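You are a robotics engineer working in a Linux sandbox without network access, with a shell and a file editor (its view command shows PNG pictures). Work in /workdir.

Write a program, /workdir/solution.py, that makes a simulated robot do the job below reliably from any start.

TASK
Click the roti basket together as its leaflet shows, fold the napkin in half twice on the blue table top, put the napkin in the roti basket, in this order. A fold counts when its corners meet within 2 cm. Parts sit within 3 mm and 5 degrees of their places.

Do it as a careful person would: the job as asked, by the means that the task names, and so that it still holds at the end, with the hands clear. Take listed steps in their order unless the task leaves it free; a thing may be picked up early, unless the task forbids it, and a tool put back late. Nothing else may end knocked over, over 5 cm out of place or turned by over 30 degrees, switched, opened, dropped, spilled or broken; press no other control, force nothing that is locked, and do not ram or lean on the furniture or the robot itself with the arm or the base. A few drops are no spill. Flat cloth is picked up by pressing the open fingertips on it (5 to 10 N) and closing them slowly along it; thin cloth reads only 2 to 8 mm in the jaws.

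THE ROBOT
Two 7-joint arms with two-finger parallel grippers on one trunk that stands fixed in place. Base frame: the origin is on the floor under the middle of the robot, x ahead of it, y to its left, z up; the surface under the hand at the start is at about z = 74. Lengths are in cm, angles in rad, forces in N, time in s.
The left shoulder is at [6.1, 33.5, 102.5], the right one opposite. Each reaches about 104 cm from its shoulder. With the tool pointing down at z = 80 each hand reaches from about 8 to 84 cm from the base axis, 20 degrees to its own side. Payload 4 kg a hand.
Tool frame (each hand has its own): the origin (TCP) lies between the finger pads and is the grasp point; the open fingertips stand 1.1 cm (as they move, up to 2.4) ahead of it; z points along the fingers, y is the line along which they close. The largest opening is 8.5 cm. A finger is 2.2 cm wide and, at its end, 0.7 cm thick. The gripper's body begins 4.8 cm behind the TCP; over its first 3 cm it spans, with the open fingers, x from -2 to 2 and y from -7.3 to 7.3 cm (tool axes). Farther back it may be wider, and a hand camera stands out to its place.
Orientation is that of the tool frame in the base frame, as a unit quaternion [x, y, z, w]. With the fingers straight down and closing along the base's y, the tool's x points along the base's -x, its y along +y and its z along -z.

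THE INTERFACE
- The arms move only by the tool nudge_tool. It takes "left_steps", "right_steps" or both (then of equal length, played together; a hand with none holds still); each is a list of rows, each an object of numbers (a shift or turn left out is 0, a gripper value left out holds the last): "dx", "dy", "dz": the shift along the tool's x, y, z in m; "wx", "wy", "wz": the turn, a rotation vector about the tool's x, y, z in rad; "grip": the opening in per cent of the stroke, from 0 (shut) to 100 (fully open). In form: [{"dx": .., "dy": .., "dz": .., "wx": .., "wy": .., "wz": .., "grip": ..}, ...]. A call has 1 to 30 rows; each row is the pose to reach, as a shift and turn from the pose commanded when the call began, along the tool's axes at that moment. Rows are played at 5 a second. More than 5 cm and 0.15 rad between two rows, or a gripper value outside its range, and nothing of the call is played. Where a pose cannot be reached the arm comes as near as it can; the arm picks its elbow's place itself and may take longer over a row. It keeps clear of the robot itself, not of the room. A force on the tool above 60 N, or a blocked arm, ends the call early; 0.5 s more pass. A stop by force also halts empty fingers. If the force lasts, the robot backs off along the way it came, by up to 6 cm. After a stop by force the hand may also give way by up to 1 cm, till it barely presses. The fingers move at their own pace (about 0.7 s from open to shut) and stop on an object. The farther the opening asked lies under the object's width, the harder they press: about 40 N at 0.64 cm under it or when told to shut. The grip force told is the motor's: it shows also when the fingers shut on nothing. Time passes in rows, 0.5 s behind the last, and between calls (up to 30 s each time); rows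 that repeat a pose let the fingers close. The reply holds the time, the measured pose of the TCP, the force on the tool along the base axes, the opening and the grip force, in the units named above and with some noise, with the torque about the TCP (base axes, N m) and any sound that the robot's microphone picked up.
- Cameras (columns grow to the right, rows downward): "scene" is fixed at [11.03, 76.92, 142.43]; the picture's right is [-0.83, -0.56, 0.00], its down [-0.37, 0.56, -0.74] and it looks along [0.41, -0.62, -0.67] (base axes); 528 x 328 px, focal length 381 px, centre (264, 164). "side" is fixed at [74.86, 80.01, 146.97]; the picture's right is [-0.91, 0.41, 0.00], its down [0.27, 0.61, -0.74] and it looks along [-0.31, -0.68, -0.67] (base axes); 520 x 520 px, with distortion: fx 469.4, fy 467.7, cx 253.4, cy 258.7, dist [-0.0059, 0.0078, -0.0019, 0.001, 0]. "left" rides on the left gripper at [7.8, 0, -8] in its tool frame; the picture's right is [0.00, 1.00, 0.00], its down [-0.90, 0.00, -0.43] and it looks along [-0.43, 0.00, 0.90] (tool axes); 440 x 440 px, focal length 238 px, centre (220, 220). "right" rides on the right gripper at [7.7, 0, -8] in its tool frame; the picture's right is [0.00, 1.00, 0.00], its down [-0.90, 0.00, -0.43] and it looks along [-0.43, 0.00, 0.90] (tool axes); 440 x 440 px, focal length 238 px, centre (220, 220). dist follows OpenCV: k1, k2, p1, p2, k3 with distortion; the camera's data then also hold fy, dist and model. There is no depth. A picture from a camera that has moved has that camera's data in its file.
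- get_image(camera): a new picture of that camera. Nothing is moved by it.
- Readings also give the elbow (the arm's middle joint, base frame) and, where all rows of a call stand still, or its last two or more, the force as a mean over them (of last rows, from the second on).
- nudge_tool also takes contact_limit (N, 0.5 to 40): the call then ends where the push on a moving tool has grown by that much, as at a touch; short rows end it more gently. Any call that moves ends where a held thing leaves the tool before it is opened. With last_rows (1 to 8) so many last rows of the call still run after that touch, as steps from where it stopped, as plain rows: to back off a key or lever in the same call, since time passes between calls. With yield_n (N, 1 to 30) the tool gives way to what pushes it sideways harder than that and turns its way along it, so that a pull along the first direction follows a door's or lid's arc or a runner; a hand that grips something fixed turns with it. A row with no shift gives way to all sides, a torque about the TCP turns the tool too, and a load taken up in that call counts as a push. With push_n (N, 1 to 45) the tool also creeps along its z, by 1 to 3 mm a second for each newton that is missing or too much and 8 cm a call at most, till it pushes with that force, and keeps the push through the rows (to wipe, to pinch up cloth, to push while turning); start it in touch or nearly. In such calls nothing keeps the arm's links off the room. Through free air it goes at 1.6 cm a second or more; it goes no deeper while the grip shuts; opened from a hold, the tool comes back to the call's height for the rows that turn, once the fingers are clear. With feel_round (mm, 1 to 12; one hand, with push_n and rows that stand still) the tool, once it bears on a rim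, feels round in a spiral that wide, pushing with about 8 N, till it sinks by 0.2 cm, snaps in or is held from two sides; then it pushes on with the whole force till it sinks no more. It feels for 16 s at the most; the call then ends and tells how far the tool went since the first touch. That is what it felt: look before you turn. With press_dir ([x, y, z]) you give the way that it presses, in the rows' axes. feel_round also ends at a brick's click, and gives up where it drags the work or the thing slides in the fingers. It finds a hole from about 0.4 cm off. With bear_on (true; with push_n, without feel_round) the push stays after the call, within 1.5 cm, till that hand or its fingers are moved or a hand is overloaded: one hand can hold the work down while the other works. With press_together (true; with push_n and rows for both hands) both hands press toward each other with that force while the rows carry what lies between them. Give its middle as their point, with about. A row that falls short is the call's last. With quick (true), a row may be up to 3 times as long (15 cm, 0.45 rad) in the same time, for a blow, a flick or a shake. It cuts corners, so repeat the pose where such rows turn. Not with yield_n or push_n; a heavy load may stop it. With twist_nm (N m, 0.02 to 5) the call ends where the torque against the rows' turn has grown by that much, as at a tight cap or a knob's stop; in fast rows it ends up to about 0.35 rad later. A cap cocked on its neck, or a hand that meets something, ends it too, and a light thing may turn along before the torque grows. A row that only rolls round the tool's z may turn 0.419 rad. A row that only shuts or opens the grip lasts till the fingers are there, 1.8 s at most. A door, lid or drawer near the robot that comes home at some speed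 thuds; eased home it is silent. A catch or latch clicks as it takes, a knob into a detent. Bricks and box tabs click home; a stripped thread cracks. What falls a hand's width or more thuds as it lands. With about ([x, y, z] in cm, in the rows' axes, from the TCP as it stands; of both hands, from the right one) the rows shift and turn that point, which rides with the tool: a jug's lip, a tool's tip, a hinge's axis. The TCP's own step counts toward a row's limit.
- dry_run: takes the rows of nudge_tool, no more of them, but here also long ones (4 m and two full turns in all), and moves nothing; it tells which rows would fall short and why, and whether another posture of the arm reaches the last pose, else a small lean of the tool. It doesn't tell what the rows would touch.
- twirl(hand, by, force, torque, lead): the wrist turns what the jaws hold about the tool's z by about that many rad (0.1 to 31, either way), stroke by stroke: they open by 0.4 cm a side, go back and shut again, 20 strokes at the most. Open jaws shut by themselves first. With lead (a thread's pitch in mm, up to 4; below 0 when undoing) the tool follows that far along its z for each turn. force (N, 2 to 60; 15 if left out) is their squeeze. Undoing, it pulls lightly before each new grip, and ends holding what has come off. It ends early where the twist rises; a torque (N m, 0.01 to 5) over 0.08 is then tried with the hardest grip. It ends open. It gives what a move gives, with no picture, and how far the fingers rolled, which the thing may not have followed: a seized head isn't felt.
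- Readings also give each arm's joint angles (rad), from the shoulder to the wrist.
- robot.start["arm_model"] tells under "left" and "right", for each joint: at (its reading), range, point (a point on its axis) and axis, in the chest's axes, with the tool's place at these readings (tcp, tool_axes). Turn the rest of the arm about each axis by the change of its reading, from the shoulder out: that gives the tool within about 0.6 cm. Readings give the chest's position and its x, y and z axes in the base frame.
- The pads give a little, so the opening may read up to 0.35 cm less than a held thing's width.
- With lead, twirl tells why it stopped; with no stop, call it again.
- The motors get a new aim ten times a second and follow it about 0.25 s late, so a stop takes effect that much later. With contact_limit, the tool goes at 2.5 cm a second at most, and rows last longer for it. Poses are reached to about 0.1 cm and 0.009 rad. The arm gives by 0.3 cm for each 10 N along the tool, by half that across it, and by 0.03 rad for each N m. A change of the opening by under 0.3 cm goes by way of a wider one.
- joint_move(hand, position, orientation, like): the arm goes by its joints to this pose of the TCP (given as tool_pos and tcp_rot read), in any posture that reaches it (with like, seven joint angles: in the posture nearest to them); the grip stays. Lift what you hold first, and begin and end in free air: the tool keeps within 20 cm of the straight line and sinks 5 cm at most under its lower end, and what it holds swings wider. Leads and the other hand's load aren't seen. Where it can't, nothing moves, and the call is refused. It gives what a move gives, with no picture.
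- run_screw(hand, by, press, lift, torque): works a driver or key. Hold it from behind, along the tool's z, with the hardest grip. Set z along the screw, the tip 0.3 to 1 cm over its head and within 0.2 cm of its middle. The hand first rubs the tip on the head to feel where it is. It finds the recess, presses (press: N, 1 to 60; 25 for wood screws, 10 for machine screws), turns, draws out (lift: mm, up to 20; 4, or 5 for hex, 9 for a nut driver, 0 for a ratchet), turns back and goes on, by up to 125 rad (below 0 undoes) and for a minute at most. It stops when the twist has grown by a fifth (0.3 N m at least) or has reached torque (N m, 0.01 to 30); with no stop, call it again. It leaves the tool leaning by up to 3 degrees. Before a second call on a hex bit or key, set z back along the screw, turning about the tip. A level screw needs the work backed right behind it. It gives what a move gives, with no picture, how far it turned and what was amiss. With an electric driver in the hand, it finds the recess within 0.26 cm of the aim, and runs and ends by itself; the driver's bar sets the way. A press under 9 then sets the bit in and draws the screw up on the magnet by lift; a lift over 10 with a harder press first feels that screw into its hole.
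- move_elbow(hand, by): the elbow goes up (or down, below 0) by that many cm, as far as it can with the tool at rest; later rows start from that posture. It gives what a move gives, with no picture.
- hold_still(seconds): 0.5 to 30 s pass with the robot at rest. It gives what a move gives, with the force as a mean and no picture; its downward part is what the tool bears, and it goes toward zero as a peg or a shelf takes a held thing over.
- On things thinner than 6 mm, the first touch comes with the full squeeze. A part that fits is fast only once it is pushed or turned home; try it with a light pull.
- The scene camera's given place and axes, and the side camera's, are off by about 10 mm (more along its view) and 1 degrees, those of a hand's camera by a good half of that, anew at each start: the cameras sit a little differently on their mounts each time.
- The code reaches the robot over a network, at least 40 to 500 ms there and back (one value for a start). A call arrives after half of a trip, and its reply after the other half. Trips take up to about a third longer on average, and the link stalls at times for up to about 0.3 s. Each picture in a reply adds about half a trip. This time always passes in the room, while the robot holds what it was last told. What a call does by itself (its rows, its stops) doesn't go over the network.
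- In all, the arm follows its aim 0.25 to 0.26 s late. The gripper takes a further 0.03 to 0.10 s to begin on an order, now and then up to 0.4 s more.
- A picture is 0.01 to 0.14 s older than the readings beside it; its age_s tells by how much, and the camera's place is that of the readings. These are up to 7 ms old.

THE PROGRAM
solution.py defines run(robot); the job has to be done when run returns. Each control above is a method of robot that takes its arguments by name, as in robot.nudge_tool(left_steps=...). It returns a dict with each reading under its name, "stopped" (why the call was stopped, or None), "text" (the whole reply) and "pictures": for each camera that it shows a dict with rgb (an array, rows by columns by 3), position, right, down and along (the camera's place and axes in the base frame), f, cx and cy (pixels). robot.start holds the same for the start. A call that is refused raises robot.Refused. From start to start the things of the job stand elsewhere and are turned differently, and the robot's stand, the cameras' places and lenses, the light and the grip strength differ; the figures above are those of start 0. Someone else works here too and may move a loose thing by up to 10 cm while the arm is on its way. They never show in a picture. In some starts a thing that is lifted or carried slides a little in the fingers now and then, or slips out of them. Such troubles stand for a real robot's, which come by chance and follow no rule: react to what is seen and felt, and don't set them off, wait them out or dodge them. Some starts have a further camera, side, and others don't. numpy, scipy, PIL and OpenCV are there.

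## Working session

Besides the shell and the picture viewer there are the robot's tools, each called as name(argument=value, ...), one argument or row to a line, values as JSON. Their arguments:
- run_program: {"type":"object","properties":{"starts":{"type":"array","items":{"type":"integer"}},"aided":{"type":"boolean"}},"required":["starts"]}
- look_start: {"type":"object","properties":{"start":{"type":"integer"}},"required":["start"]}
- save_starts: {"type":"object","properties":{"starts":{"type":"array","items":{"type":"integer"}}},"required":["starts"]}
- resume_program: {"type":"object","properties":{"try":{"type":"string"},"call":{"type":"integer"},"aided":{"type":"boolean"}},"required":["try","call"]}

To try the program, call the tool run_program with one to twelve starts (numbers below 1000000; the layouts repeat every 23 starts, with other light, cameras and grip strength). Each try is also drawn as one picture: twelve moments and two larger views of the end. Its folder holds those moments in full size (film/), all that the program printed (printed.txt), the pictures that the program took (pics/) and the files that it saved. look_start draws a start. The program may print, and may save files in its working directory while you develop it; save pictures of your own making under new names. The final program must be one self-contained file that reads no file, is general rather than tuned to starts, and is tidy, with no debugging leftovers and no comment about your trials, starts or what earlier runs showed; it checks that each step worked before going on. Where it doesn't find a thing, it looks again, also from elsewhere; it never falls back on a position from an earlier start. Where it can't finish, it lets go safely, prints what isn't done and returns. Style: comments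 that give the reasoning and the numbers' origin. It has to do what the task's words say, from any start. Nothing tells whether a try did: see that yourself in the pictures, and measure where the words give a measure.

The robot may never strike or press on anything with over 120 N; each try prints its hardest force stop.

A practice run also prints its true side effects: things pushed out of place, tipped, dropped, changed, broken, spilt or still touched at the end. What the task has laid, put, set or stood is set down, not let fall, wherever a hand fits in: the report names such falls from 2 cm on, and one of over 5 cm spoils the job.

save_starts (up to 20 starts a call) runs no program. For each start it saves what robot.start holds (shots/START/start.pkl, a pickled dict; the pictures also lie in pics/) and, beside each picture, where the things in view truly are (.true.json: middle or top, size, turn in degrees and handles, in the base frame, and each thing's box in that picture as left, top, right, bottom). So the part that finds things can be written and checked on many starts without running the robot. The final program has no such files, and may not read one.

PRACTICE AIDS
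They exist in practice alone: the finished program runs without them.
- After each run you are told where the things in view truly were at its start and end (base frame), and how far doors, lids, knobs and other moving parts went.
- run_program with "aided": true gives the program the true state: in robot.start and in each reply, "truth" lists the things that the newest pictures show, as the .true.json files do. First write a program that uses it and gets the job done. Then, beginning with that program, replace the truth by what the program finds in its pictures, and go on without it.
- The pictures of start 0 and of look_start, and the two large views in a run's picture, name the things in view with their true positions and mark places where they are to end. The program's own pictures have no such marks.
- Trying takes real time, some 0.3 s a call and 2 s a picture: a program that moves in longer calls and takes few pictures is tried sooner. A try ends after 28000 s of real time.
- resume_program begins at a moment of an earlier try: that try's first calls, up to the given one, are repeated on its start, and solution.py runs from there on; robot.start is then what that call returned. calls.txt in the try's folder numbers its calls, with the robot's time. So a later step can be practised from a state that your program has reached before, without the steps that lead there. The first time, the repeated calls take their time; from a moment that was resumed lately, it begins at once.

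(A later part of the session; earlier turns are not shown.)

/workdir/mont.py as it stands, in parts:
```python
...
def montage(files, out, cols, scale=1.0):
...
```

```bash
cd /workdir && cat cbase.py && echo ------- && cat c17.py && echo ------- && cat mont.py && cat tab.py && python tab.py
```

```text
def pinch(a,S,W,F=7,n=None,above=0.7):
    n=n or int(round(W/0.37))
    g=W/STROKE*100
    T={h:p.shifted(above*UP) for h,p in S.items()}
    if W>5:
        tip=np.interp(g,[20,35,60,100],[2.42,2.35,2.06,1.08]); T={h:p.backed(tip-2.3) for h,p in T.items()}
    ok=a.move_both(T,step=2,grip=W); a.move_both(T)
    if not ok: say(a,'short False',*S)
    a.nudge(**{h+'_steps':[{}]*7 for h in S},push_n=F)
    rows=[{}]*2+[{'grip':min(100,x)} for x in np.linspace(g,0,n)]+[{'grip':0}]
    a.nudge(**{h+'_steps':rows for h in S},push_n=F); say(a,'pinched',*S)
def lay(a,S,d,end,prof,tag='',step=1.1,spin=0,cam='side'):
    """prof: (travel, height, tilt) knots; end: where the middle of the tips ends; spin: turn about the vertical while hanging"""
    if len(S)==2:
        h0,h1=S; u=unit(S[h1].p-S[h0].p); S={h0:S[h0].shifted(0.1*u),h1:S[h1].shifted(-0.1*u)}
    mid=np.mean([p.point([0,0,TIP]) for p in S.values()],0); to=at_height(end,mid[2])
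    def at(p,s,z,t,f=1,g=1):
        Rz=turn(UP,spin*g)
        return tips_at(mid+f*(to-mid+d*(s-prof[-1][0]))+Rz@(p.point([0,0,TIP])-mid)+z*UP,turn(np.cross(UP,d),t)@Rz@p.R)
    z0=prof[0][1]
    if spin: K=[(0,z0*f,0,0,0) for f in np.linspace(0.1,1,10)]+[(0,z0,0,f,f) for f in (1-np.cos(np.linspace(0,np.pi,21)[1:]))/2]
    else: K=[(0,z0*min(1,f*1.3),0,f,0) for f in np.linspace(0,1,int(np.linalg.norm(at(S[h0],*prof[0]).p-S[h0].p)/1.5)+2)[1:]]
    ok=a.play({h:[at(p,*k) for k in K] for h,p in S.items()})
    if not ok: print('note upfail',a.reply['text'][-90:].replace('\n',' '))
    if tag: nap(a,'hang'+tag,cam)
    K=[np.array(k0)+f*(np.array(k1)-k0) for k0,k1 in zip(prof,prof[1:]) for f in np.linspace(0,1,int(max(np.hypot(k1[0]-k0[0],k1[1]-k0[1])/step,abs(k1[2]-k0[2])/6))+2)[1:]]
    ok=a.play({h:[at(p,*k) for k in K] for h,p in S.items()})
    if not ok: print('note dnfail',a.reply['text'][-90:].replace('\n',' '))
    if tag: nap(a,'laid'+tag,cam)
def release(a,S,d,far=3,op=2.1,rise=2.5):
    E={h:a.pose(h) for h in S}
    a.play({h:[E[h]]*3 for h in S},grip=op)
    a.play({h:[E[h].shifted(d*far*f+rise*f*UP) for f in np.linspace(0.1,1,6)]+[E[h].shifted(d*far+(rise+6*f)*UP) for f in np.linspace(0.3,1,3)] for h in S})
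def fold1(a,W=4.4):
    a.unwind('left',Pose([48,24,92],down(60))); a.unwind('right',Pose([48,-12,92],down(-60)))
    A,B,C,D=nap(a)
    ml,mr=(A+D)/2,(B+C)/2; u=unit(at_height(ml-mr,0)); yaw=azimuth(u)
    S={'left':tips_at(ml-3*u,down(yaw)),'right':tips_at(mr+3*u,down(yaw+180))}
    a.move_both({h:S[h].shifted(5*UP) for h in S},grip=W)
    pinch(a,S,W,n=12)
    lay(a,S,heading(180),[41,8],[(0,17,0),(21,0.6,0)]); release(a,S,heading(180))
    return nap(a,'f1')
def sweep(a,E,out,b,o=0.6,F=8,L=7):
    """E: edge points per hand (left is the far one); out: outward direction"""
    yaw=azimuth(np.cross([0,np.sign(out[1]),0]*np.abs(out[1])+[out[0]*np.sign(out[1]),0,0] if 0 else out*np.sign(out[1]),UP)); W=b+o
    S={h:tips_at(at_height(E[h],74.2)+out*(o-b)/2,down(yaw+(0 if h=='left' else 180),-L)) for h in E}
    a.move_both({h:S[h].shifted(5*UP) for h in S},grip=W)
    T={h:S[h].shifted(0.8*UP) for h in S}; a.move_both(T,step=2); a.move_both(T)
    a.nudge(**{h+'_steps':[{}]*7 for h in S},push_n=F)
    ws=list(np.linspace(W,0,int(W/0.34)+1))+[0]*4
    a.nudge(**{h+'_steps':[{'grip':100*w/STROKE,'dy':-(out@S[h].R[:,1])*(W-w2)/200} for w,w2 in zip([W]+ws[:-1],ws)] for h in S},push_n=F)
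    say(a,'pinched',*S)
    return {h:tips_at(at_height(E[h],74.0)-out*b,S[h].R) for h in S}
def path(a,S,d,K,step=1.2,**kw):
    """K: knots (travel, height, tilt), the first is where it is"""
    at=lambda p,s,z,t=0:tips_at(p.point([0,0,TIP])+d*s+z*UP,turn(np.cross(UP,d),t)@p.R)
    K=[np.r_[k,0][:3] for k in K]
    K=[k0+f*(k1-k0) for k0,k1 in zip(K,K[1:]) for f in np.linspace(0,1,int(max(np.hypot(*(k1-k0)[:2])/step,abs(k1[2]-k0[2])/6))+2)[1:]]
    if not a.play({h:[at(p,*k) for k in K] for h,p in S.items()},**kw): print('note fail',a.reply['text'][-90:].replace('\n',' '))
def crease_pinch(a,E,out,b,o,lean,F=7,pin=1):
    W=b+o; u=np.cross(out,UP)
    S={h:tips_at(at_height(E[h],74.3)+out*(o-b)/2,down(azimuth(u)+(0 if h=='left' else 180),-lean[h])) for h in E}
    a.move_both({h:S[h].shifted(7*UP) for h in S},grip=W)
    T={h:S[h].shifted(1.2*UP) for h in S}; a.move_both(T,step=2); a.move_both(T)
    a.nudge(**{h+'_steps':[{}]*8 for h in S},push_n=F)
    ws=list(np.linspace(W,0,int(W/0.34)+1))+[0]*4
    a.nudge(**{h+'_steps':[{'grip':100*w/STROKE,'dy':-pin*(out@S[h].R[:,1])*(W-w2)/200} for w,w2 in zip([W]+ws[:-1],ws)] for h in S},push_n=F)
    say(a,'pinched',*S)
    return {h:tips_at(at_height(E[h],74.0)-out*(b*pin+(1-pin)*(b-o)/2),S[h].R) for h in S}
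def start_fold(a,O):
    a.unwind('left',Pose([48,24,92],down(60))); a.unwind('right',Pose([48,-12,92],down(-60)))
    A,B,C,D=nap(a)
    ml,mr=(A+D)/2,(B+C)/2; u=unit(at_height(ml-mr,0)); yaw=azimuth(u); d=np.cross(UP,u)
    S={'left':tips_at(ml-3*u,down(yaw)),'right':tips_at(mr+3*u,down(yaw+180))}
    a.move_both({h:S[h].shifted(5*UP) for h in S},grip=4.4)
    pinch(a,S,4.4,n=12)
    lay(a,S,d,O,[(0,17,0),(21,0.6,0)]); release(a,['left'],d)
    a.move('left',Pose([42,42,92],down(80))); nap(a,'f1')
    return u,d,S['right'].R,np.linalg.norm(ml-mr)/2-3
def scoop(a,h,e,inw,th,b,o=1.0,F=6,pin=1):
    """e: point on the nose; inw: direction into the cloth"""
    W=(b+o)/np.cos(np.radians(th)); Rr=down(wrap(azimuth(inw)-90,180),th,azimuth(inw)); c=Rr[:,1]*np.sign(Rr[:,1]@inw)
    tip=lambda w:np.interp(w/STROKE*100,[20,35,60,100],[2.42,2.35,2.06,1.08])
    def at(w,adv,z): return Pose(at_height(e,74+z+0.7*np.sin(np.radians(th)))+inw*(adv-o)+c*w/2,Rr).backed(tip(w))
    a.move(h,at(W,0,7),grip=W); a.move(h,at(W,0,1.2),step=2)
    a.nudge(**{h+'_steps':[{}]*8},push_n=F)
    P0=at(W,0,0); ws=list(np.linspace(W,0,int(W/0.34)+1))+[0]*4; rows=[]
    for w,w2 in zip([W]+ws[:-1],ws):
        q=P0.local(at(w2,(W-w2)*np.cos(np.radians(th))*pin,0).p-(tip(W)-tip(w2))*Rr[:,2]*0)
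        rows.append({'grip':100*w/STROKE,'dy':q[1]/100,'dz':q[2]/100})
    a.nudge(**{h+'_steps':rows},push_n=F); say(a,'pinched',h)
    return a.pose(h)
def twofold(a,O,end=180,ins=3,flatten=True,dr=0):
    h,g='right','left'; W=4.2
    a.unwind('left',Pose([48,24,92],down(60))); a.unwind('right',Pose([48,-12,92],down(-60)))
    A,B,C,D=nap(a)
    ml,mr=(A+D)/2,(B+C)/2; u=unit(at_height(ml-mr,0)); yaw=azimuth(u); d=np.cross(UP,u)
    S={'left':tips_at(ml-ins*u,down(yaw)),'right':tips_at(mr+ins*u,down(yaw+180))}
    a.move_both({h:S[h].shifted(5*UP) for h in S},grip=W)
    pinch(a,S,W,n=12); a.nudge(left_steps=[{}]*2,right_steps=[{}]*2)
    lay(a,S,d,O,[(0,17,0),(21,0.6,0)]); release(a,[g],d)
    a.move(g,Pose([42,44,94],down(80))); c1=nap(a,'f1')
    R0=S[h].R; r=np.linalg.norm(ml-mr)/2-ins
    def at(t,z): return tips_at(O+turn(UP,t)@(-u)*(np.sqrt(r*r-max(0,z-1.6)**2)+dr*t/180)+z*UP,turn(UP,t)@R0)
    def go(*K,n=6): a.play({h:[at(*(np.array(k0)+f*(np.array(k1)-k0))) for k0,k1 in zip(K,K[1:]) for f in np.linspace(0,1,2+int(max(abs(k1[0]-k0[0])/n,abs(k1[1]-k0[1])/(n/4))))[1:]]})
    E=(end,1.6); go((0,0.7),(15,4),(45,6),(135,6),(end-15,4),E); c2=nap(a,'a0')
    M=at(*E).point([0,0,TIP]); R=at(*E).R
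    T=lambda s,z,t=0,w=0:tips_at(at_height(M,74+z)+d*s+w*u,turn(np.cross(UP,-d),-t)@R)
    a.move(h,T(0,1.6),T(0,1.6),grip=1.5); a.move(h,T(0.5,3),T(1,6),step=0.8)
    if flatten:
        a.move(h,T(-1,5),grip=0); a.move(h,T(-0.5,2.5),T(1.3,1.0),step=0.6); a.nudge(right_steps=[{}]*8,push_n=3)
        P=a.pose(h); a.play({h:[P.shifted(d*f) for f in np.linspace(0.2,1.2,6)]},push_n=2)
        a.move(h,a.pose(h).shifted(6*UP),step=1.5)
    c4=nap(a,'pr'); print('RES',0,end,ins,dr,*c2.ravel(),*c4.ravel())
    a.move(h,Pose(O-d*2+22*UP,down(0))); shot(a,h,'over')
    return u,d,c4
-------
def main(robot,k):
    a=Arms(robot); h='right'; O=np.array([39,8,74.]); phi=(0,15,30)[k%3]; back=(0,-30)[k//3%2]; H=(6.5,9)[k//6]
    u,d,c4=twofold(a,O,end=179)
    K=np.array(tru(a,'napkin')[0]['corners']); nose=np.sort((K-O)@u)[:2].mean(); print('K',K.tolist(),nose)
    O=O+nose*u+d*((c4[0]-O)@d+12.6)
    e,inw,th,b=(O+1.0*d+0.3*u,unit(u-d),10,4.2)
    P=scoop(a,h,e,inw,th,b); op=a.opening(h)
    c5=nap(a,'pin3'); print('RES',1,0,op,k,*c4.ravel(),*c5.ravel())
    t0=P.point([0,0,TIP]); w0=azimuth(inw)
    G=lambda p,z,way,th=0:tips_at(at_height(p,74+z),down(way-90,th,way))
    Bk=flat(50.5,-26.1,-97); w1=83+phi; q=lambda s:Bk.p+heading(w1)*s; s1=-7.5-phi/30
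    mid=(t0+q(17))/2
    a.move(h,G(t0-inw,2.5,w0,th),G(mid,H-2,(w0+2*w1)/3,th/2),G(q(17),H-0.5,w1),G(q(12),H,w1),step=1.2); c6=nap(a,'lift3'); print('RES',2,phi,H,k,*c5.ravel(),*c6.ravel())
    end=G(q(s1),2.6,w1,back)
    a.move(h,G(q(3),H,w1,back/2),G(q(s1+3.5),5,w1,back),end,step=1.1); c8=nap(a,'laid3')
    a.move(h,end,end,grip=2.5); a.move(h,end.backed(3),G(q(-2),15,83),step=1); c9=nap(a,'f3'); shot(a,h,'f3r')
    print('RES',3,phi,back,H,*c4.ravel(),*c9.ravel())
-------
import sys, cv2, numpy as np
def montage(files, out, cols, scale=1.0):
    ims=[cv2.imread(f) if isinstance(f,str) else f for f in files]
    ims=[i for i in ims if i is not None]
    if scale!=1: ims=[cv2.resize(i,None,fx=scale,fy=scale,interpolation=cv2.INTER_CUBIC) for i in ims]
    h=max(i.shape[0] for i in ims); w=max(i.shape[1] for i in ims)
    rows=(len(ims)+cols-1)//cols
    M=np.zeros((rows*h,cols*w,3),np.uint8)
    for k,i in enumerate(ims):
        M[k//cols*h:k//cols*h+i.shape[0],k%cols*w:k%cols*w+i.shape[1]]=i
    cv2.imwrite(out,M)
if __name__=='__main__':
    montage(sys.argv[4:],sys.argv[1],int(sys.argv[2]),float(sys.argv[3]))
import json,pickle,glob
for s in range(23):
    d=pickle.load(open(f'shots/{s}/start.pkl','rb'))
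    T={}
    for f in glob.glob(f'shots/{s}/pics/*.true.json'):
        for t in json.load(open(f))['things']:
            T[(t['name'],tuple(t.get('centre',t.get('top'))))]=t
    print('==',s,list(d['pictures']),d['left_tool_pos'],d['right_tool_pos'], d['chest position'])
    o=[]
    for k in sorted(T):
        t=T[k]
        if t['name']=='napkin': o.append(f"nap {t['corners']}")
        elif t['name']=='roti basket' and 'top' in t: continue
        else: o.append(f"{t['name'].split()[-1]} {k[1][0]},{k[1][1]} y{t['yaw']:.0f}"+(f" z{k[1][2]} sz{t['size']}" if s<3 or t['name'].startswith('blue') else ''))
    print('  ',' | '.join(o))
== 0 ['scene', 'right', 'left', 'side'] [53.79, 7.67, 103.68] [53.16, -33.28, 98.73] [0.0, 0.0, 102.49]
   handle 68.0,26.8 y-90 z77.2 sz[1.4, 7.8, 5.5] | handle 68.0,33.8 y-90 z77.2 sz[1.4, 7.8, 5.5] | top 70.0,-6.7 y-90 z74.0 sz[121.5, 68.0] | nap [[41.2, 12.2, 74.1], [42.6, -18.0, 74.1], [73.0, -17.3, 74.2], [71.6, 13.0, 74.1]] | trim 43.7,-29.8 y-89 z74.6 sz[17.0, 1.2, 1.3] | trim 74.8,-32.1 y-77 z74.6 sz[17.0, 1.2, 1.3] | basket 57.6,-37.9 y-93 z76.2 sz[23.4, 20.8, 4.5] | leaflet 86.2,4.4 y-90 z87.3 sz[42.0, 19.3, 26.5] | grid 48.7,42.1 y159 z74.8 sz[9.5, 19.5, 1.7] | grid 49.2,22.5 y91 z74.8 sz[9.5, 19.5, 1.7]
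== 1 ['scene', 'right', 'left', 'side'] [37.58, -2.3, 99.38] [41.65, -49.5, 109.11] [-0.0, 0.01, 102.47]
   handle 68.0,16.8 y-90 z77.2 sz[1.4, 7.8, 5.5] | handle 68.0,23.8 y-90 z77.2 sz[1.4, 7.8, 5.5] | top 70.0,-16.7 y-90 z74.0 sz[121.5, 68.0] | nap [[47.5, 1.4, 74.1], [49.2, -28.7, 74.1], [78.6, -27.5, 75.8], [77.8, 2.4, 74.2]] | trim 38.9,-45.9 y-111 z74.6 sz[17.0, 1.2, 1.3] | trim 77.6,-49.4 y145 z74.6 sz[17.0, 1.2, 1.3] | basket 55.7,-45.5 y-86 z76.2 sz[23.4, 20.8, 4.5] | grid 48.8,29.5 y-136 z74.8 sz[9.5, 19.5, 1.7] | grid 56.5,8.5 y-94 z74.8 sz[9.5, 19.5, 1.7]
== 2 ['scene', 'right', 'left', 'side'] [44.72, 10.65, 106.06] [44.91, -30.63, 106.63] [-0.0, 0.0, 102.46]
   handle 68.0,26.8 y-90 z77.2 sz[1.4, 7.8, 5.5] | handle 68.0,33.8 y-90 z77.2 sz[1.4, 7.8, 5.5] | top 70.0,-6.7 y-90 z74.0 sz[121.5, 68.0] | nap [[39.9, 16.9, 74.9], [41.4, -13.2, 74.1], [71.7, -12.3, 74.2], [70.2, 17.9, 74.1]] | trim 40.6,-25.5 y-97 z74.6 sz[17.0, 1.2, 1.3] | trim 85.8,-35.1 y-177 z74.6 sz[17.0, 1.2, 1.3] | basket 55.9,-33.5 y85 z76.2 sz[23.4, 20.8, 4.5] | grid 48.7,18.9 y-91 z74.8 sz[9.5, 19.5, 1.7] | grid 49.5,39.0 y68 z74.8 sz[9.5, 19.5, 1.7]
== 3 ['scene', 'right', 'left', 'side'] [43.05, 16.14, 107.01] [49.89, -21.57, 103.32] [0.0, 0.01, 102.47]
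   handle 73.0,36.8 y-90 | handle 73.0,43.8 y-90 | top 75.0,3.3 y-90 z74.0 sz[121.5, 68.0] | nap [[46.2, 22.2, 74.1], [47.6, -8.0, 74.1], [78.0, -7.3, 74.2], [76.6, 23.0, 74.1]] | trim 45.1,-14.4 y-97 | trim 82.1,-18.1 y-76 | basket 63.3,-31.2 y-106 | grid 50.6,54.0 y153 | grid 55.1,31.2 y95
== 4 ['scene', 'right', 'left', 'side'] [54.34, 1.06, 108.45] [47.9, -49.34, 107.54] [0.01, -0.0, 102.47]
   handle 63.0,21.8 y-90 | handle 63.0,28.7 y-90 | top 65.0,-11.7 y-90 z74.0 sz[121.5, 68.0] | nap [[36.3, 7.2, 74.1], [37.6, -23.1, 74.1], [68.0, -22.3, 74.2], [66.6, 7.9, 74.1]] | trim 36.3,-37.0 y87 | trim 66.6,-32.6 y-75 | basket 50.1,-39.2 y-90 | leaflet 86.1,-7.0 y-94 | grid 45.3,33.1 y93 | grid 46.2,17.3 y-70
== 5 ['scene', 'right', 'left', 'side'] [50.0, 21.33, 100.75] [48.93, -23.67, 99.66] [0.02, -0.0, 102.48]
   handle 63.0,36.8 y-90 | handle 63.0,43.8 y-90 | top 65.0,3.3 y-90 z74.0 sz[121.5, 68.0] | nap [[36.2, 22.2, 74.1], [37.6, -8.0, 74.1], [68.0, -7.3, 74.2], [66.6, 23.0, 74.1]] | trim 33.7,-25.5 y-94 | trim 73.1,-18.4 y63 | basket 50.5,-26.1 y-97 | leaflet 83.1,13.9 y-92 | grid 44.1,32.6 y-93 | grid 46.0,51.4 y115
== 6 ['scene', 'right', 'left', 'side'] [43.21, 15.67, 107.84] [50.86, -19.14, 99.83] [0.01, 0.01, 102.47]
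   handle 73.0,36.8 y-90 | handle 73.0,43.7 y-90 | top 75.0,3.3 y-90 z74.0 sz[121.5, 68.0] | nap [[50.6, 20.5, 74.1], [51.7, -9.7, 74.1], [82.0, -9.3, 74.2], [81.0, 20.9, 74.1]] | trim 47.2,-29.8 y-109 | trim 78.6,-22.8 y103 | basket 63.1,-21.2 y-89 | grid 52.8,29.9 y-79 | grid 57.0,48.5 y-105
== 7 ['scene', 'right', 'left', 'side'] [44.79, 10.31, 105.59] [54.54, -30.98, 99.33] [-0.0, 0.01, 102.5]
   handle 68.0,26.8 y-90 | handle 68.0,33.8 y-90 | top 70.0,-6.7 y-90 z74.0 sz[121.5, 68.0] | nap [[38.1, -19.5, 74.1], [68.4, -21.2, 74.2], [69.5, 9.0, 74.1], [39.2, 10.7, 74.1]] | trim 39.8,-30.0 y-91 | trim 87.3,-27.1 y-20 | basket 56.0,-37.8 y-85 | grid 48.1,22.2 y-60 | grid 48.1,43.8 y41
== 8 ['scene', 'right', 'left', 'side'] [54.08, 5.32, 107.66] [47.58, -40.81, 106.95] [0.0, -0.01, 102.5]
   handle 68.0,26.8 y-90 | handle 68.0,33.7 y-90 | top 70.0,-6.7 y-90 z74.0 sz[121.5, 68.0] | nap [[39.5, 8.2, 74.1], [41.7, -22.0, 74.1], [72.0, -20.4, 74.2], [69.8, 9.8, 74.1]] | trim 39.8,-34.9 y95 | trim 81.1,-35.7 y75 | basket 55.3,-37.9 y-90 | leaflet 87.4,-4.2 y-87 | grid 46.5,36.4 y-9 | grid 51.8,19.1 y-90
== 9 ['scene', 'right', 'left', 'side'] [47.03, 56.67, 104.41] [46.35, -28.39, 108.01] [-0.02, -0.0, 102.49]
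   handle 73.0,21.8 y-90 | handle 73.0,28.8 y-90 | top 75.0,-11.7 y-90 z74.0 sz[121.5, 68.0] | nap [[46.3, 7.2, 74.1], [47.6, -23.0, 74.1], [78.0, -22.3, 74.2], [76.6, 8.0, 74.1]] | trim 45.9,-37.3 y-79 | trim 81.3,-12.4 y81 | basket 65.6,-40.2 y-69 | grid 55.5,14.2 y-90 | grid 56.9,32.6 y-33
== 10 ['scene', 'right', 'left', 'side'] [45.81, 4.16, 99.6] [42.92, -38.67, 108.99] [0.0, -0.0, 102.47]
   handle 58.0,26.8 y-90 | handle 58.0,33.8 y-90 | top 60.0,-6.7 y-90 z74.0 sz[121.5, 68.0] | nap [[31.2, 12.2, 74.1], [32.6, -18.0, 74.1], [63.0, -17.3, 74.2], [61.6, 13.0, 74.1]] | trim 29.6,-37.1 y109 | trim 64.4,-38.9 y78 | basket 48.5,-32.1 y89 | leaflet 76.1,-2.8 y-90 | grid 37.8,23.8 y72 | grid 41.8,43.4 y-140
== 11 ['scene', 'right', 'left', 'side'] [54.3, -1.47, 106.58] [50.28, -47.77, 106.9] [-0.0, 0.0, 102.51]
   handle 68.0,16.8 y-90 | handle 68.0,23.8 y-90 | top 70.0,-16.7 y-90 z74.0 sz[121.5, 68.0] | nap [[40.1, 3.9, 74.1], [42.9, -26.2, 74.1], [73.1, -24.0, 74.2], [70.4, 6.2, 74.1]] | trim 40.4,-42.8 y113 | trim 77.5,-39.5 y-149 | basket 56.5,-42.2 y-90 | leaflet 89.7,-9.7 y-95 | grid 47.5,33.9 y103 | grid 50.4,16.7 y-67
== 12 ['scene', 'right', 'left', 'side'] [53.73, 7.98, 99.82] [48.51, -36.52, 101.43] [-0.01, -0.01, 102.48]
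   handle 63.0,21.8 y-90 | handle 63.0,28.8 y-90 | top 65.0,-11.7 y-90 z74.0 sz[121.5, 68.0] | nap [[36.3, 7.2, 74.1], [37.6, -23.0, 74.1], [68.0, -22.3, 74.2], [66.6, 8.0, 74.1]] | trim 32.2,-18.4 y-92 | trim 73.0,-46.6 y46 | basket 46.4,-38.0 y-88 | leaflet 83.7,-14.1 y-101 | grid 44.6,21.8 y-89 | grid 47.0,40.4 y30
== 13 ['scene', 'right', 'left', 'side'] [37.54, 2.54, 102.81] [50.93, -37.1, 106.0] [-0.0, 0.01, 102.48]
   handle 73.0,16.8 y-90 | handle 73.0,23.8 y-90 | top 75.0,-16.7 y-90 z74.0 sz[121.5, 68.0] | nap [[46.3, 2.2, 74.1], [47.6, -28.0, 74.1], [78.0, -27.3, 74.2], [76.6, 3.0, 74.1]] | trim 44.2,-43.7 y-81 | trim 85.9,-35.1 y-85 | basket 61.6,-43.2 y-90 | grid 53.5,12.7 y65 | grid 59.5,35.1 y-88
== 14 ['scene', 'right', 'left', 'side'] [37.37, 4.39, 102.2] [44.05, -31.82, 107.35] [-0.01, 0.0, 102.48]
   handle 68.0,26.8 y-90 | handle 68.0,33.8 y-90 | top 70.0,-6.7 y-90 z74.0 sz[121.5, 68.0] | nap [[41.2, 12.2, 74.1], [42.6, -18.0, 74.1], [73.0, -17.3, 74.2], [71.6, 13.0, 74.1]] | trim 40.0,-38.3 y99 | trim 76.6,-38.0 y167 | basket 54.9,-37.8 y-91 | grid 44.6,41.9 y164 | grid 49.6,18.0 y-91
== 15 ['scene', 'right', 'left', 'side'] [37.49, 3.04, 105.59] [55.52, -50.8, 98.82] [-0.02, -0.01, 102.49]
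   handle 63.0,26.8 y-90 | handle 63.0,33.8 y-90 | top 65.0,-6.7 y-90 z74.0 sz[121.5, 68.0] | nap [[36.4, 14.0, 74.1], [37.8, -16.2, 74.1], [68.2, -15.4, 74.2], [66.8, 14.8, 74.1]] | trim 34.3,-39.1 y-83 | trim 68.8,-33.6 y103 | basket 49.7,-37.9 y80 | grid 42.2,23.5 y-92 | grid 53.6,42.8 y76
== 16 ['scene', 'right', 'left', 'side'] [37.55, 2.4, 102.28] [51.2, -41.52, 106.23] [-0.0, -0.02, 102.47]
   handle 68.0,26.8 y-90 | handle 68.0,33.8 y-90 | top 70.0,-6.7 y-90 z74.0 sz[121.5, 68.0] | nap [[37.5, -15.9, 74.1], [67.6, -19.1, 74.2], [70.2, 11.0, 74.1], [40.0, 14.2, 74.1]] | trim 42.8,-43.3 y87 | trim 85.1,-36.2 y-23 | basket 56.0,-35.2 y-90 | grid 49.5,22.1 y-84 | grid 51.3,41.0 y-135
== 17 ['scene', 'right', 'left', 'side'] [54.3, 2.04, 107.9] [43.24, -40.43, 101.65] [-0.0, 0.02, 102.48]
   handle 73.0,21.8 y-90 | handle 73.0,28.8 y-90 | top 75.0,-11.7 y-90 z74.0 sz[121.5, 68.0] | nap [[46.3, 7.2, 74.1], [47.6, -23.0, 74.1], [78.0, -22.3, 74.2], [76.6, 8.0, 74.1]] | trim 47.6,-39.9 y-76 | trim 85.8,-35.4 y163 | basket 62.8,-40.4 y-89 | grid 52.7,16.9 y87 | grid 52.9,37.1 y21
== 18 ['scene', 'right', 'left', 'side'] [54.35, 1.03, 108.04] [47.2, -49.8, 106.19] [0.01, 0.01, 102.48]
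   handle 58.0,21.8 y-90 | handle 58.0,28.7 y-90 | top 60.0,-11.7 y-90 z74.0 sz[121.5, 68.0] | nap [[31.3, 7.2, 74.1], [32.6, -23.1, 74.1], [63.0, -22.3, 74.2], [61.6, 7.9, 74.1]] | trim 31.9,-39.0 y79 | trim 69.2,-44.2 y-96 | basket 49.6,-45.3 y-8 | leaflet 80.6,-5.7 y-87 | grid 38.7,33.2 y-67 | grid 56.3,13.6 y91
== 19 ['scene', 'right', 'left', 'side'] [45.68, 5.34, 99.52] [49.9, -38.0, 102.01] [-0.02, 0.01, 102.47]
   handle 68.0,21.8 y-90 | handle 68.0,28.7 y-90 | top 70.0,-11.7 y-90 z74.0 sz[121.5, 68.0] | nap [[41.3, 7.2, 74.1], [42.6, -23.1, 74.1], [73.0, -22.3, 74.2], [71.6, 7.9, 74.1]] | trim 42.7,-36.6 y-90 | trim 58.7,-25.5 y-7 | basket 57.4,-40.6 y-91 | leaflet 85.8,-3.3 y-96 | grid 47.0,16.4 y-97 | grid 53.0,35.0 y16
== 20 ['scene', 'right', 'left', 'side'] [45.52, 6.68, 105.31] [50.99, -33.45, 99.66] [0.0, 0.01, 102.48]
   handle 58.0,31.8 y-90 | handle 58.0,38.8 y-90 | top 60.0,-1.7 y-90 z74.0 sz[121.5, 68.0] | nap [[31.2, 17.2, 74.1], [32.6, -13.0, 74.1], [63.0, -12.3, 74.2], [61.6, 18.0, 74.1]] | trim 34.5,-16.3 y13 | trim 71.0,-29.8 y99 | basket 46.3,-36.4 y-83 | leaflet 81.3,2.7 y-86 | grid 37.8,41.6 y-80 | grid 38.9,26.3 y-77
== 21 ['scene', 'right', 'left', 'side'] [54.31, -2.29, 107.65] [51.25, -53.88, 99.32] [0.01, 0.01, 102.48]
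   handle 58.0,21.8 y-90 | handle 58.0,28.7 y-90 | top 60.0,-11.7 y-90 z74.0 sz[121.5, 68.0] | nap [[31.3, 7.2, 74.1], [32.6, -23.1, 74.1], [63.0, -22.3, 74.2], [61.6, 7.9, 74.1]] | trim 47.2,-26.7 y14 | trim 70.2,-35.1 y82 | basket 48.2,-51.9 y-73 | leaflet 77.5,-2.1 y-84 | grid 40.3,17.0 y-109 | grid 42.9,38.0 y-151
== 22 ['scene', 'right', 'left', 'side'] [53.94, 6.58, 106.79] [49.2, -38.86, 104.16] [-0.01, 0.02, 102.48]
   handle 68.0,26.8 y-90 | handle 68.0,33.7 y-90 | top 70.0,-6.7 y-90 z74.0 sz[121.5, 68.0] | nap [[41.3, 12.2, 74.1], [42.6, -18.1, 74.1], [73.0, -17.3, 74.2], [71.6, 12.9, 74.1]] | trim 40.9,-34.6 y-104 | trim 83.6,-35.8 y53 | basket 57.1,-36.4 y-94 | leaflet 91.2,-1.8 y-87 | grid 48.4,40.1 y75 | grid 51.9,24.3 y79
```

View /workdir/v/b.png

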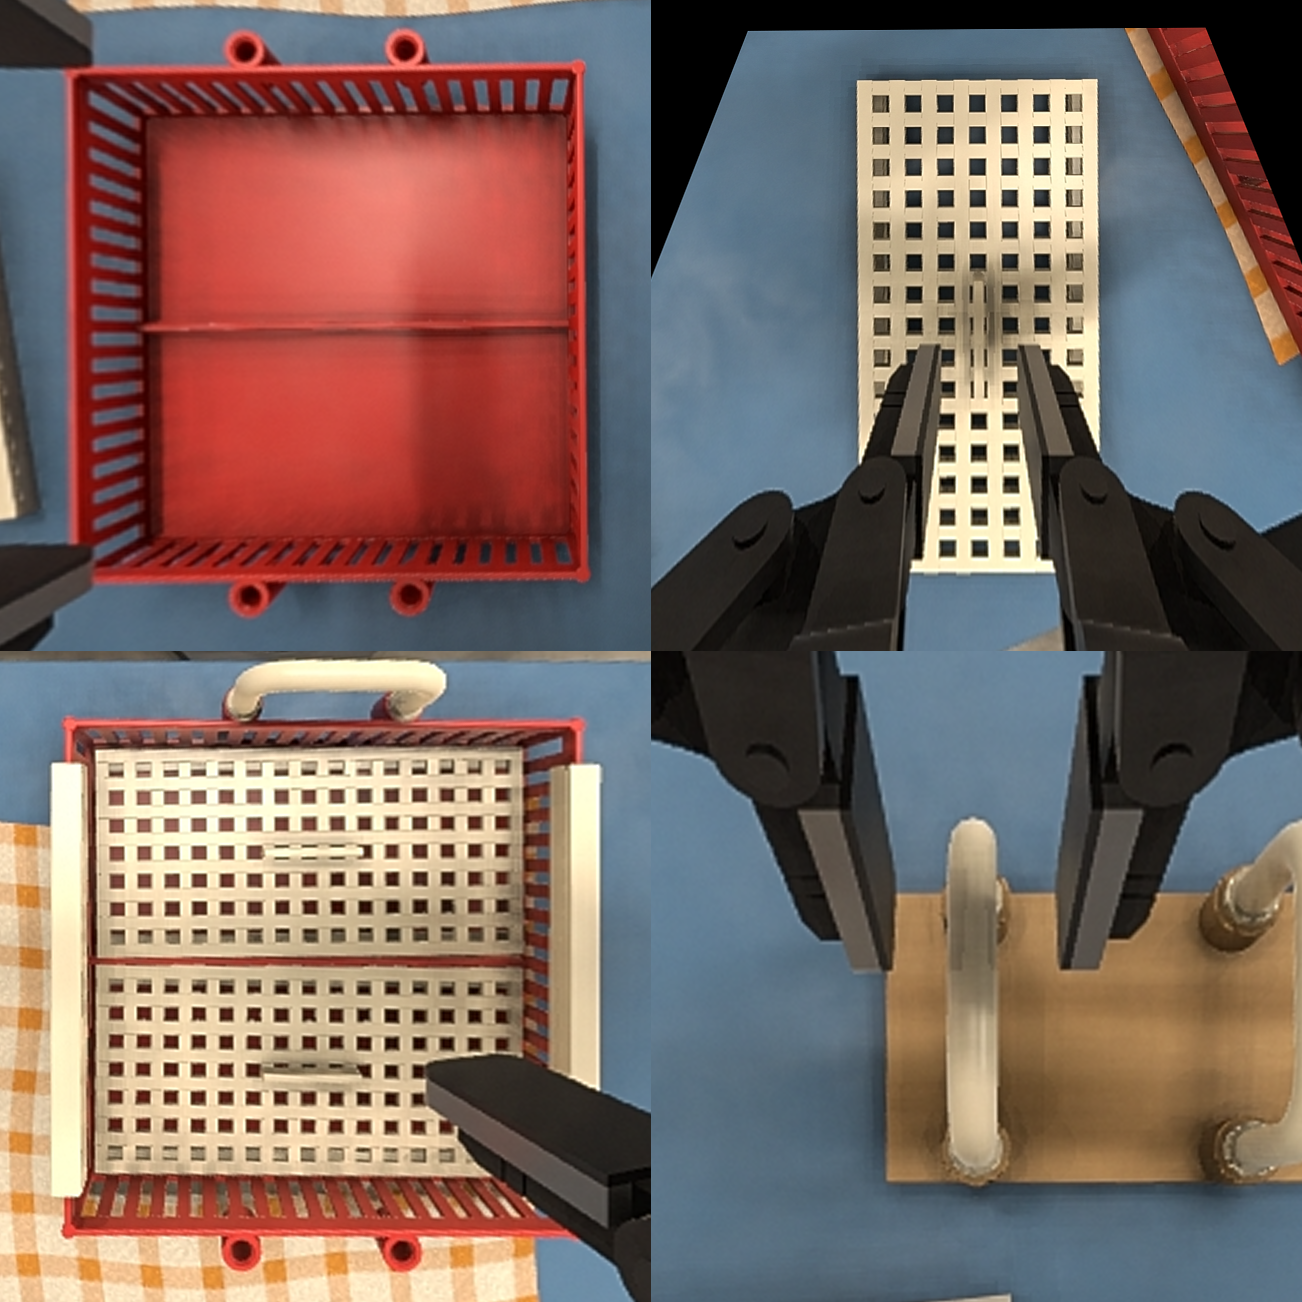

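```bash
cd /workdir && ls runs/034_start13/*.png | xargs -n1 basename | tr '\n' ' ' && python - <<'E'
from mont import montage
import glob
f=lambda s,n:glob.glob(f'runs/034_start{s}/{n:02d}_*.png')[0]
montage([f(13,n) for n in(1,2,21,31,32,33,34,45,46)],'v/a.png',3)
E
```

```text
01_survey_l.png 02_survey_r.png 03_cal_l.png 04_cal_l.png 05_cal_l.png 06_cal_l.png 07_cal_l.png 08_cal_r.png 09_cal_r.png 10_cal_r.png 11_cal_r.png 12_cal_r.png 13_blook_r.png 14_bpre_r.png 15_bheld_r.png 16_bover_r.png 17_bdone_r.png 18_gridlook_l.png 19_gridpre_l.png 20_gridhov_l.png 21_gridlow_l.png 22_gridin_l.png 23_griddone_l.png 24_gridlook_l.png 25_gridpre_l.png 26_gridhov_l.png 27_gridlow_l.png 28_gridin_l.png 29_griddone_l.png 30_trimlook_r.png 31_trimpre_r.png 32_trimhov_r.png 33_trimlow_r.png 34_trimin_r.png 35_trimdone_r.png 36_trimlook_r.png 37_trimpre_r.png 38_trimhov_r.png 39_trimlow_r.png 40_trimin_r.png 41_trimdone_r.png 42_handlelook_l.png 43_handlepre_l.png 44_handlehov_l.png 45_handlelow_l.png 46_handlein_l.png 47_handledone_l.png 48_handlelook_l.png 49_handlepre_l.png 50_handlehov_l.png 51_handlelow_l.png 52_handlein_l.png 53_handledone_l.png 54_blook_r.png 55_bpre_r.png 56_bheld_r.png 57_bover_r.png 58_bdone_r.png film.png 
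```

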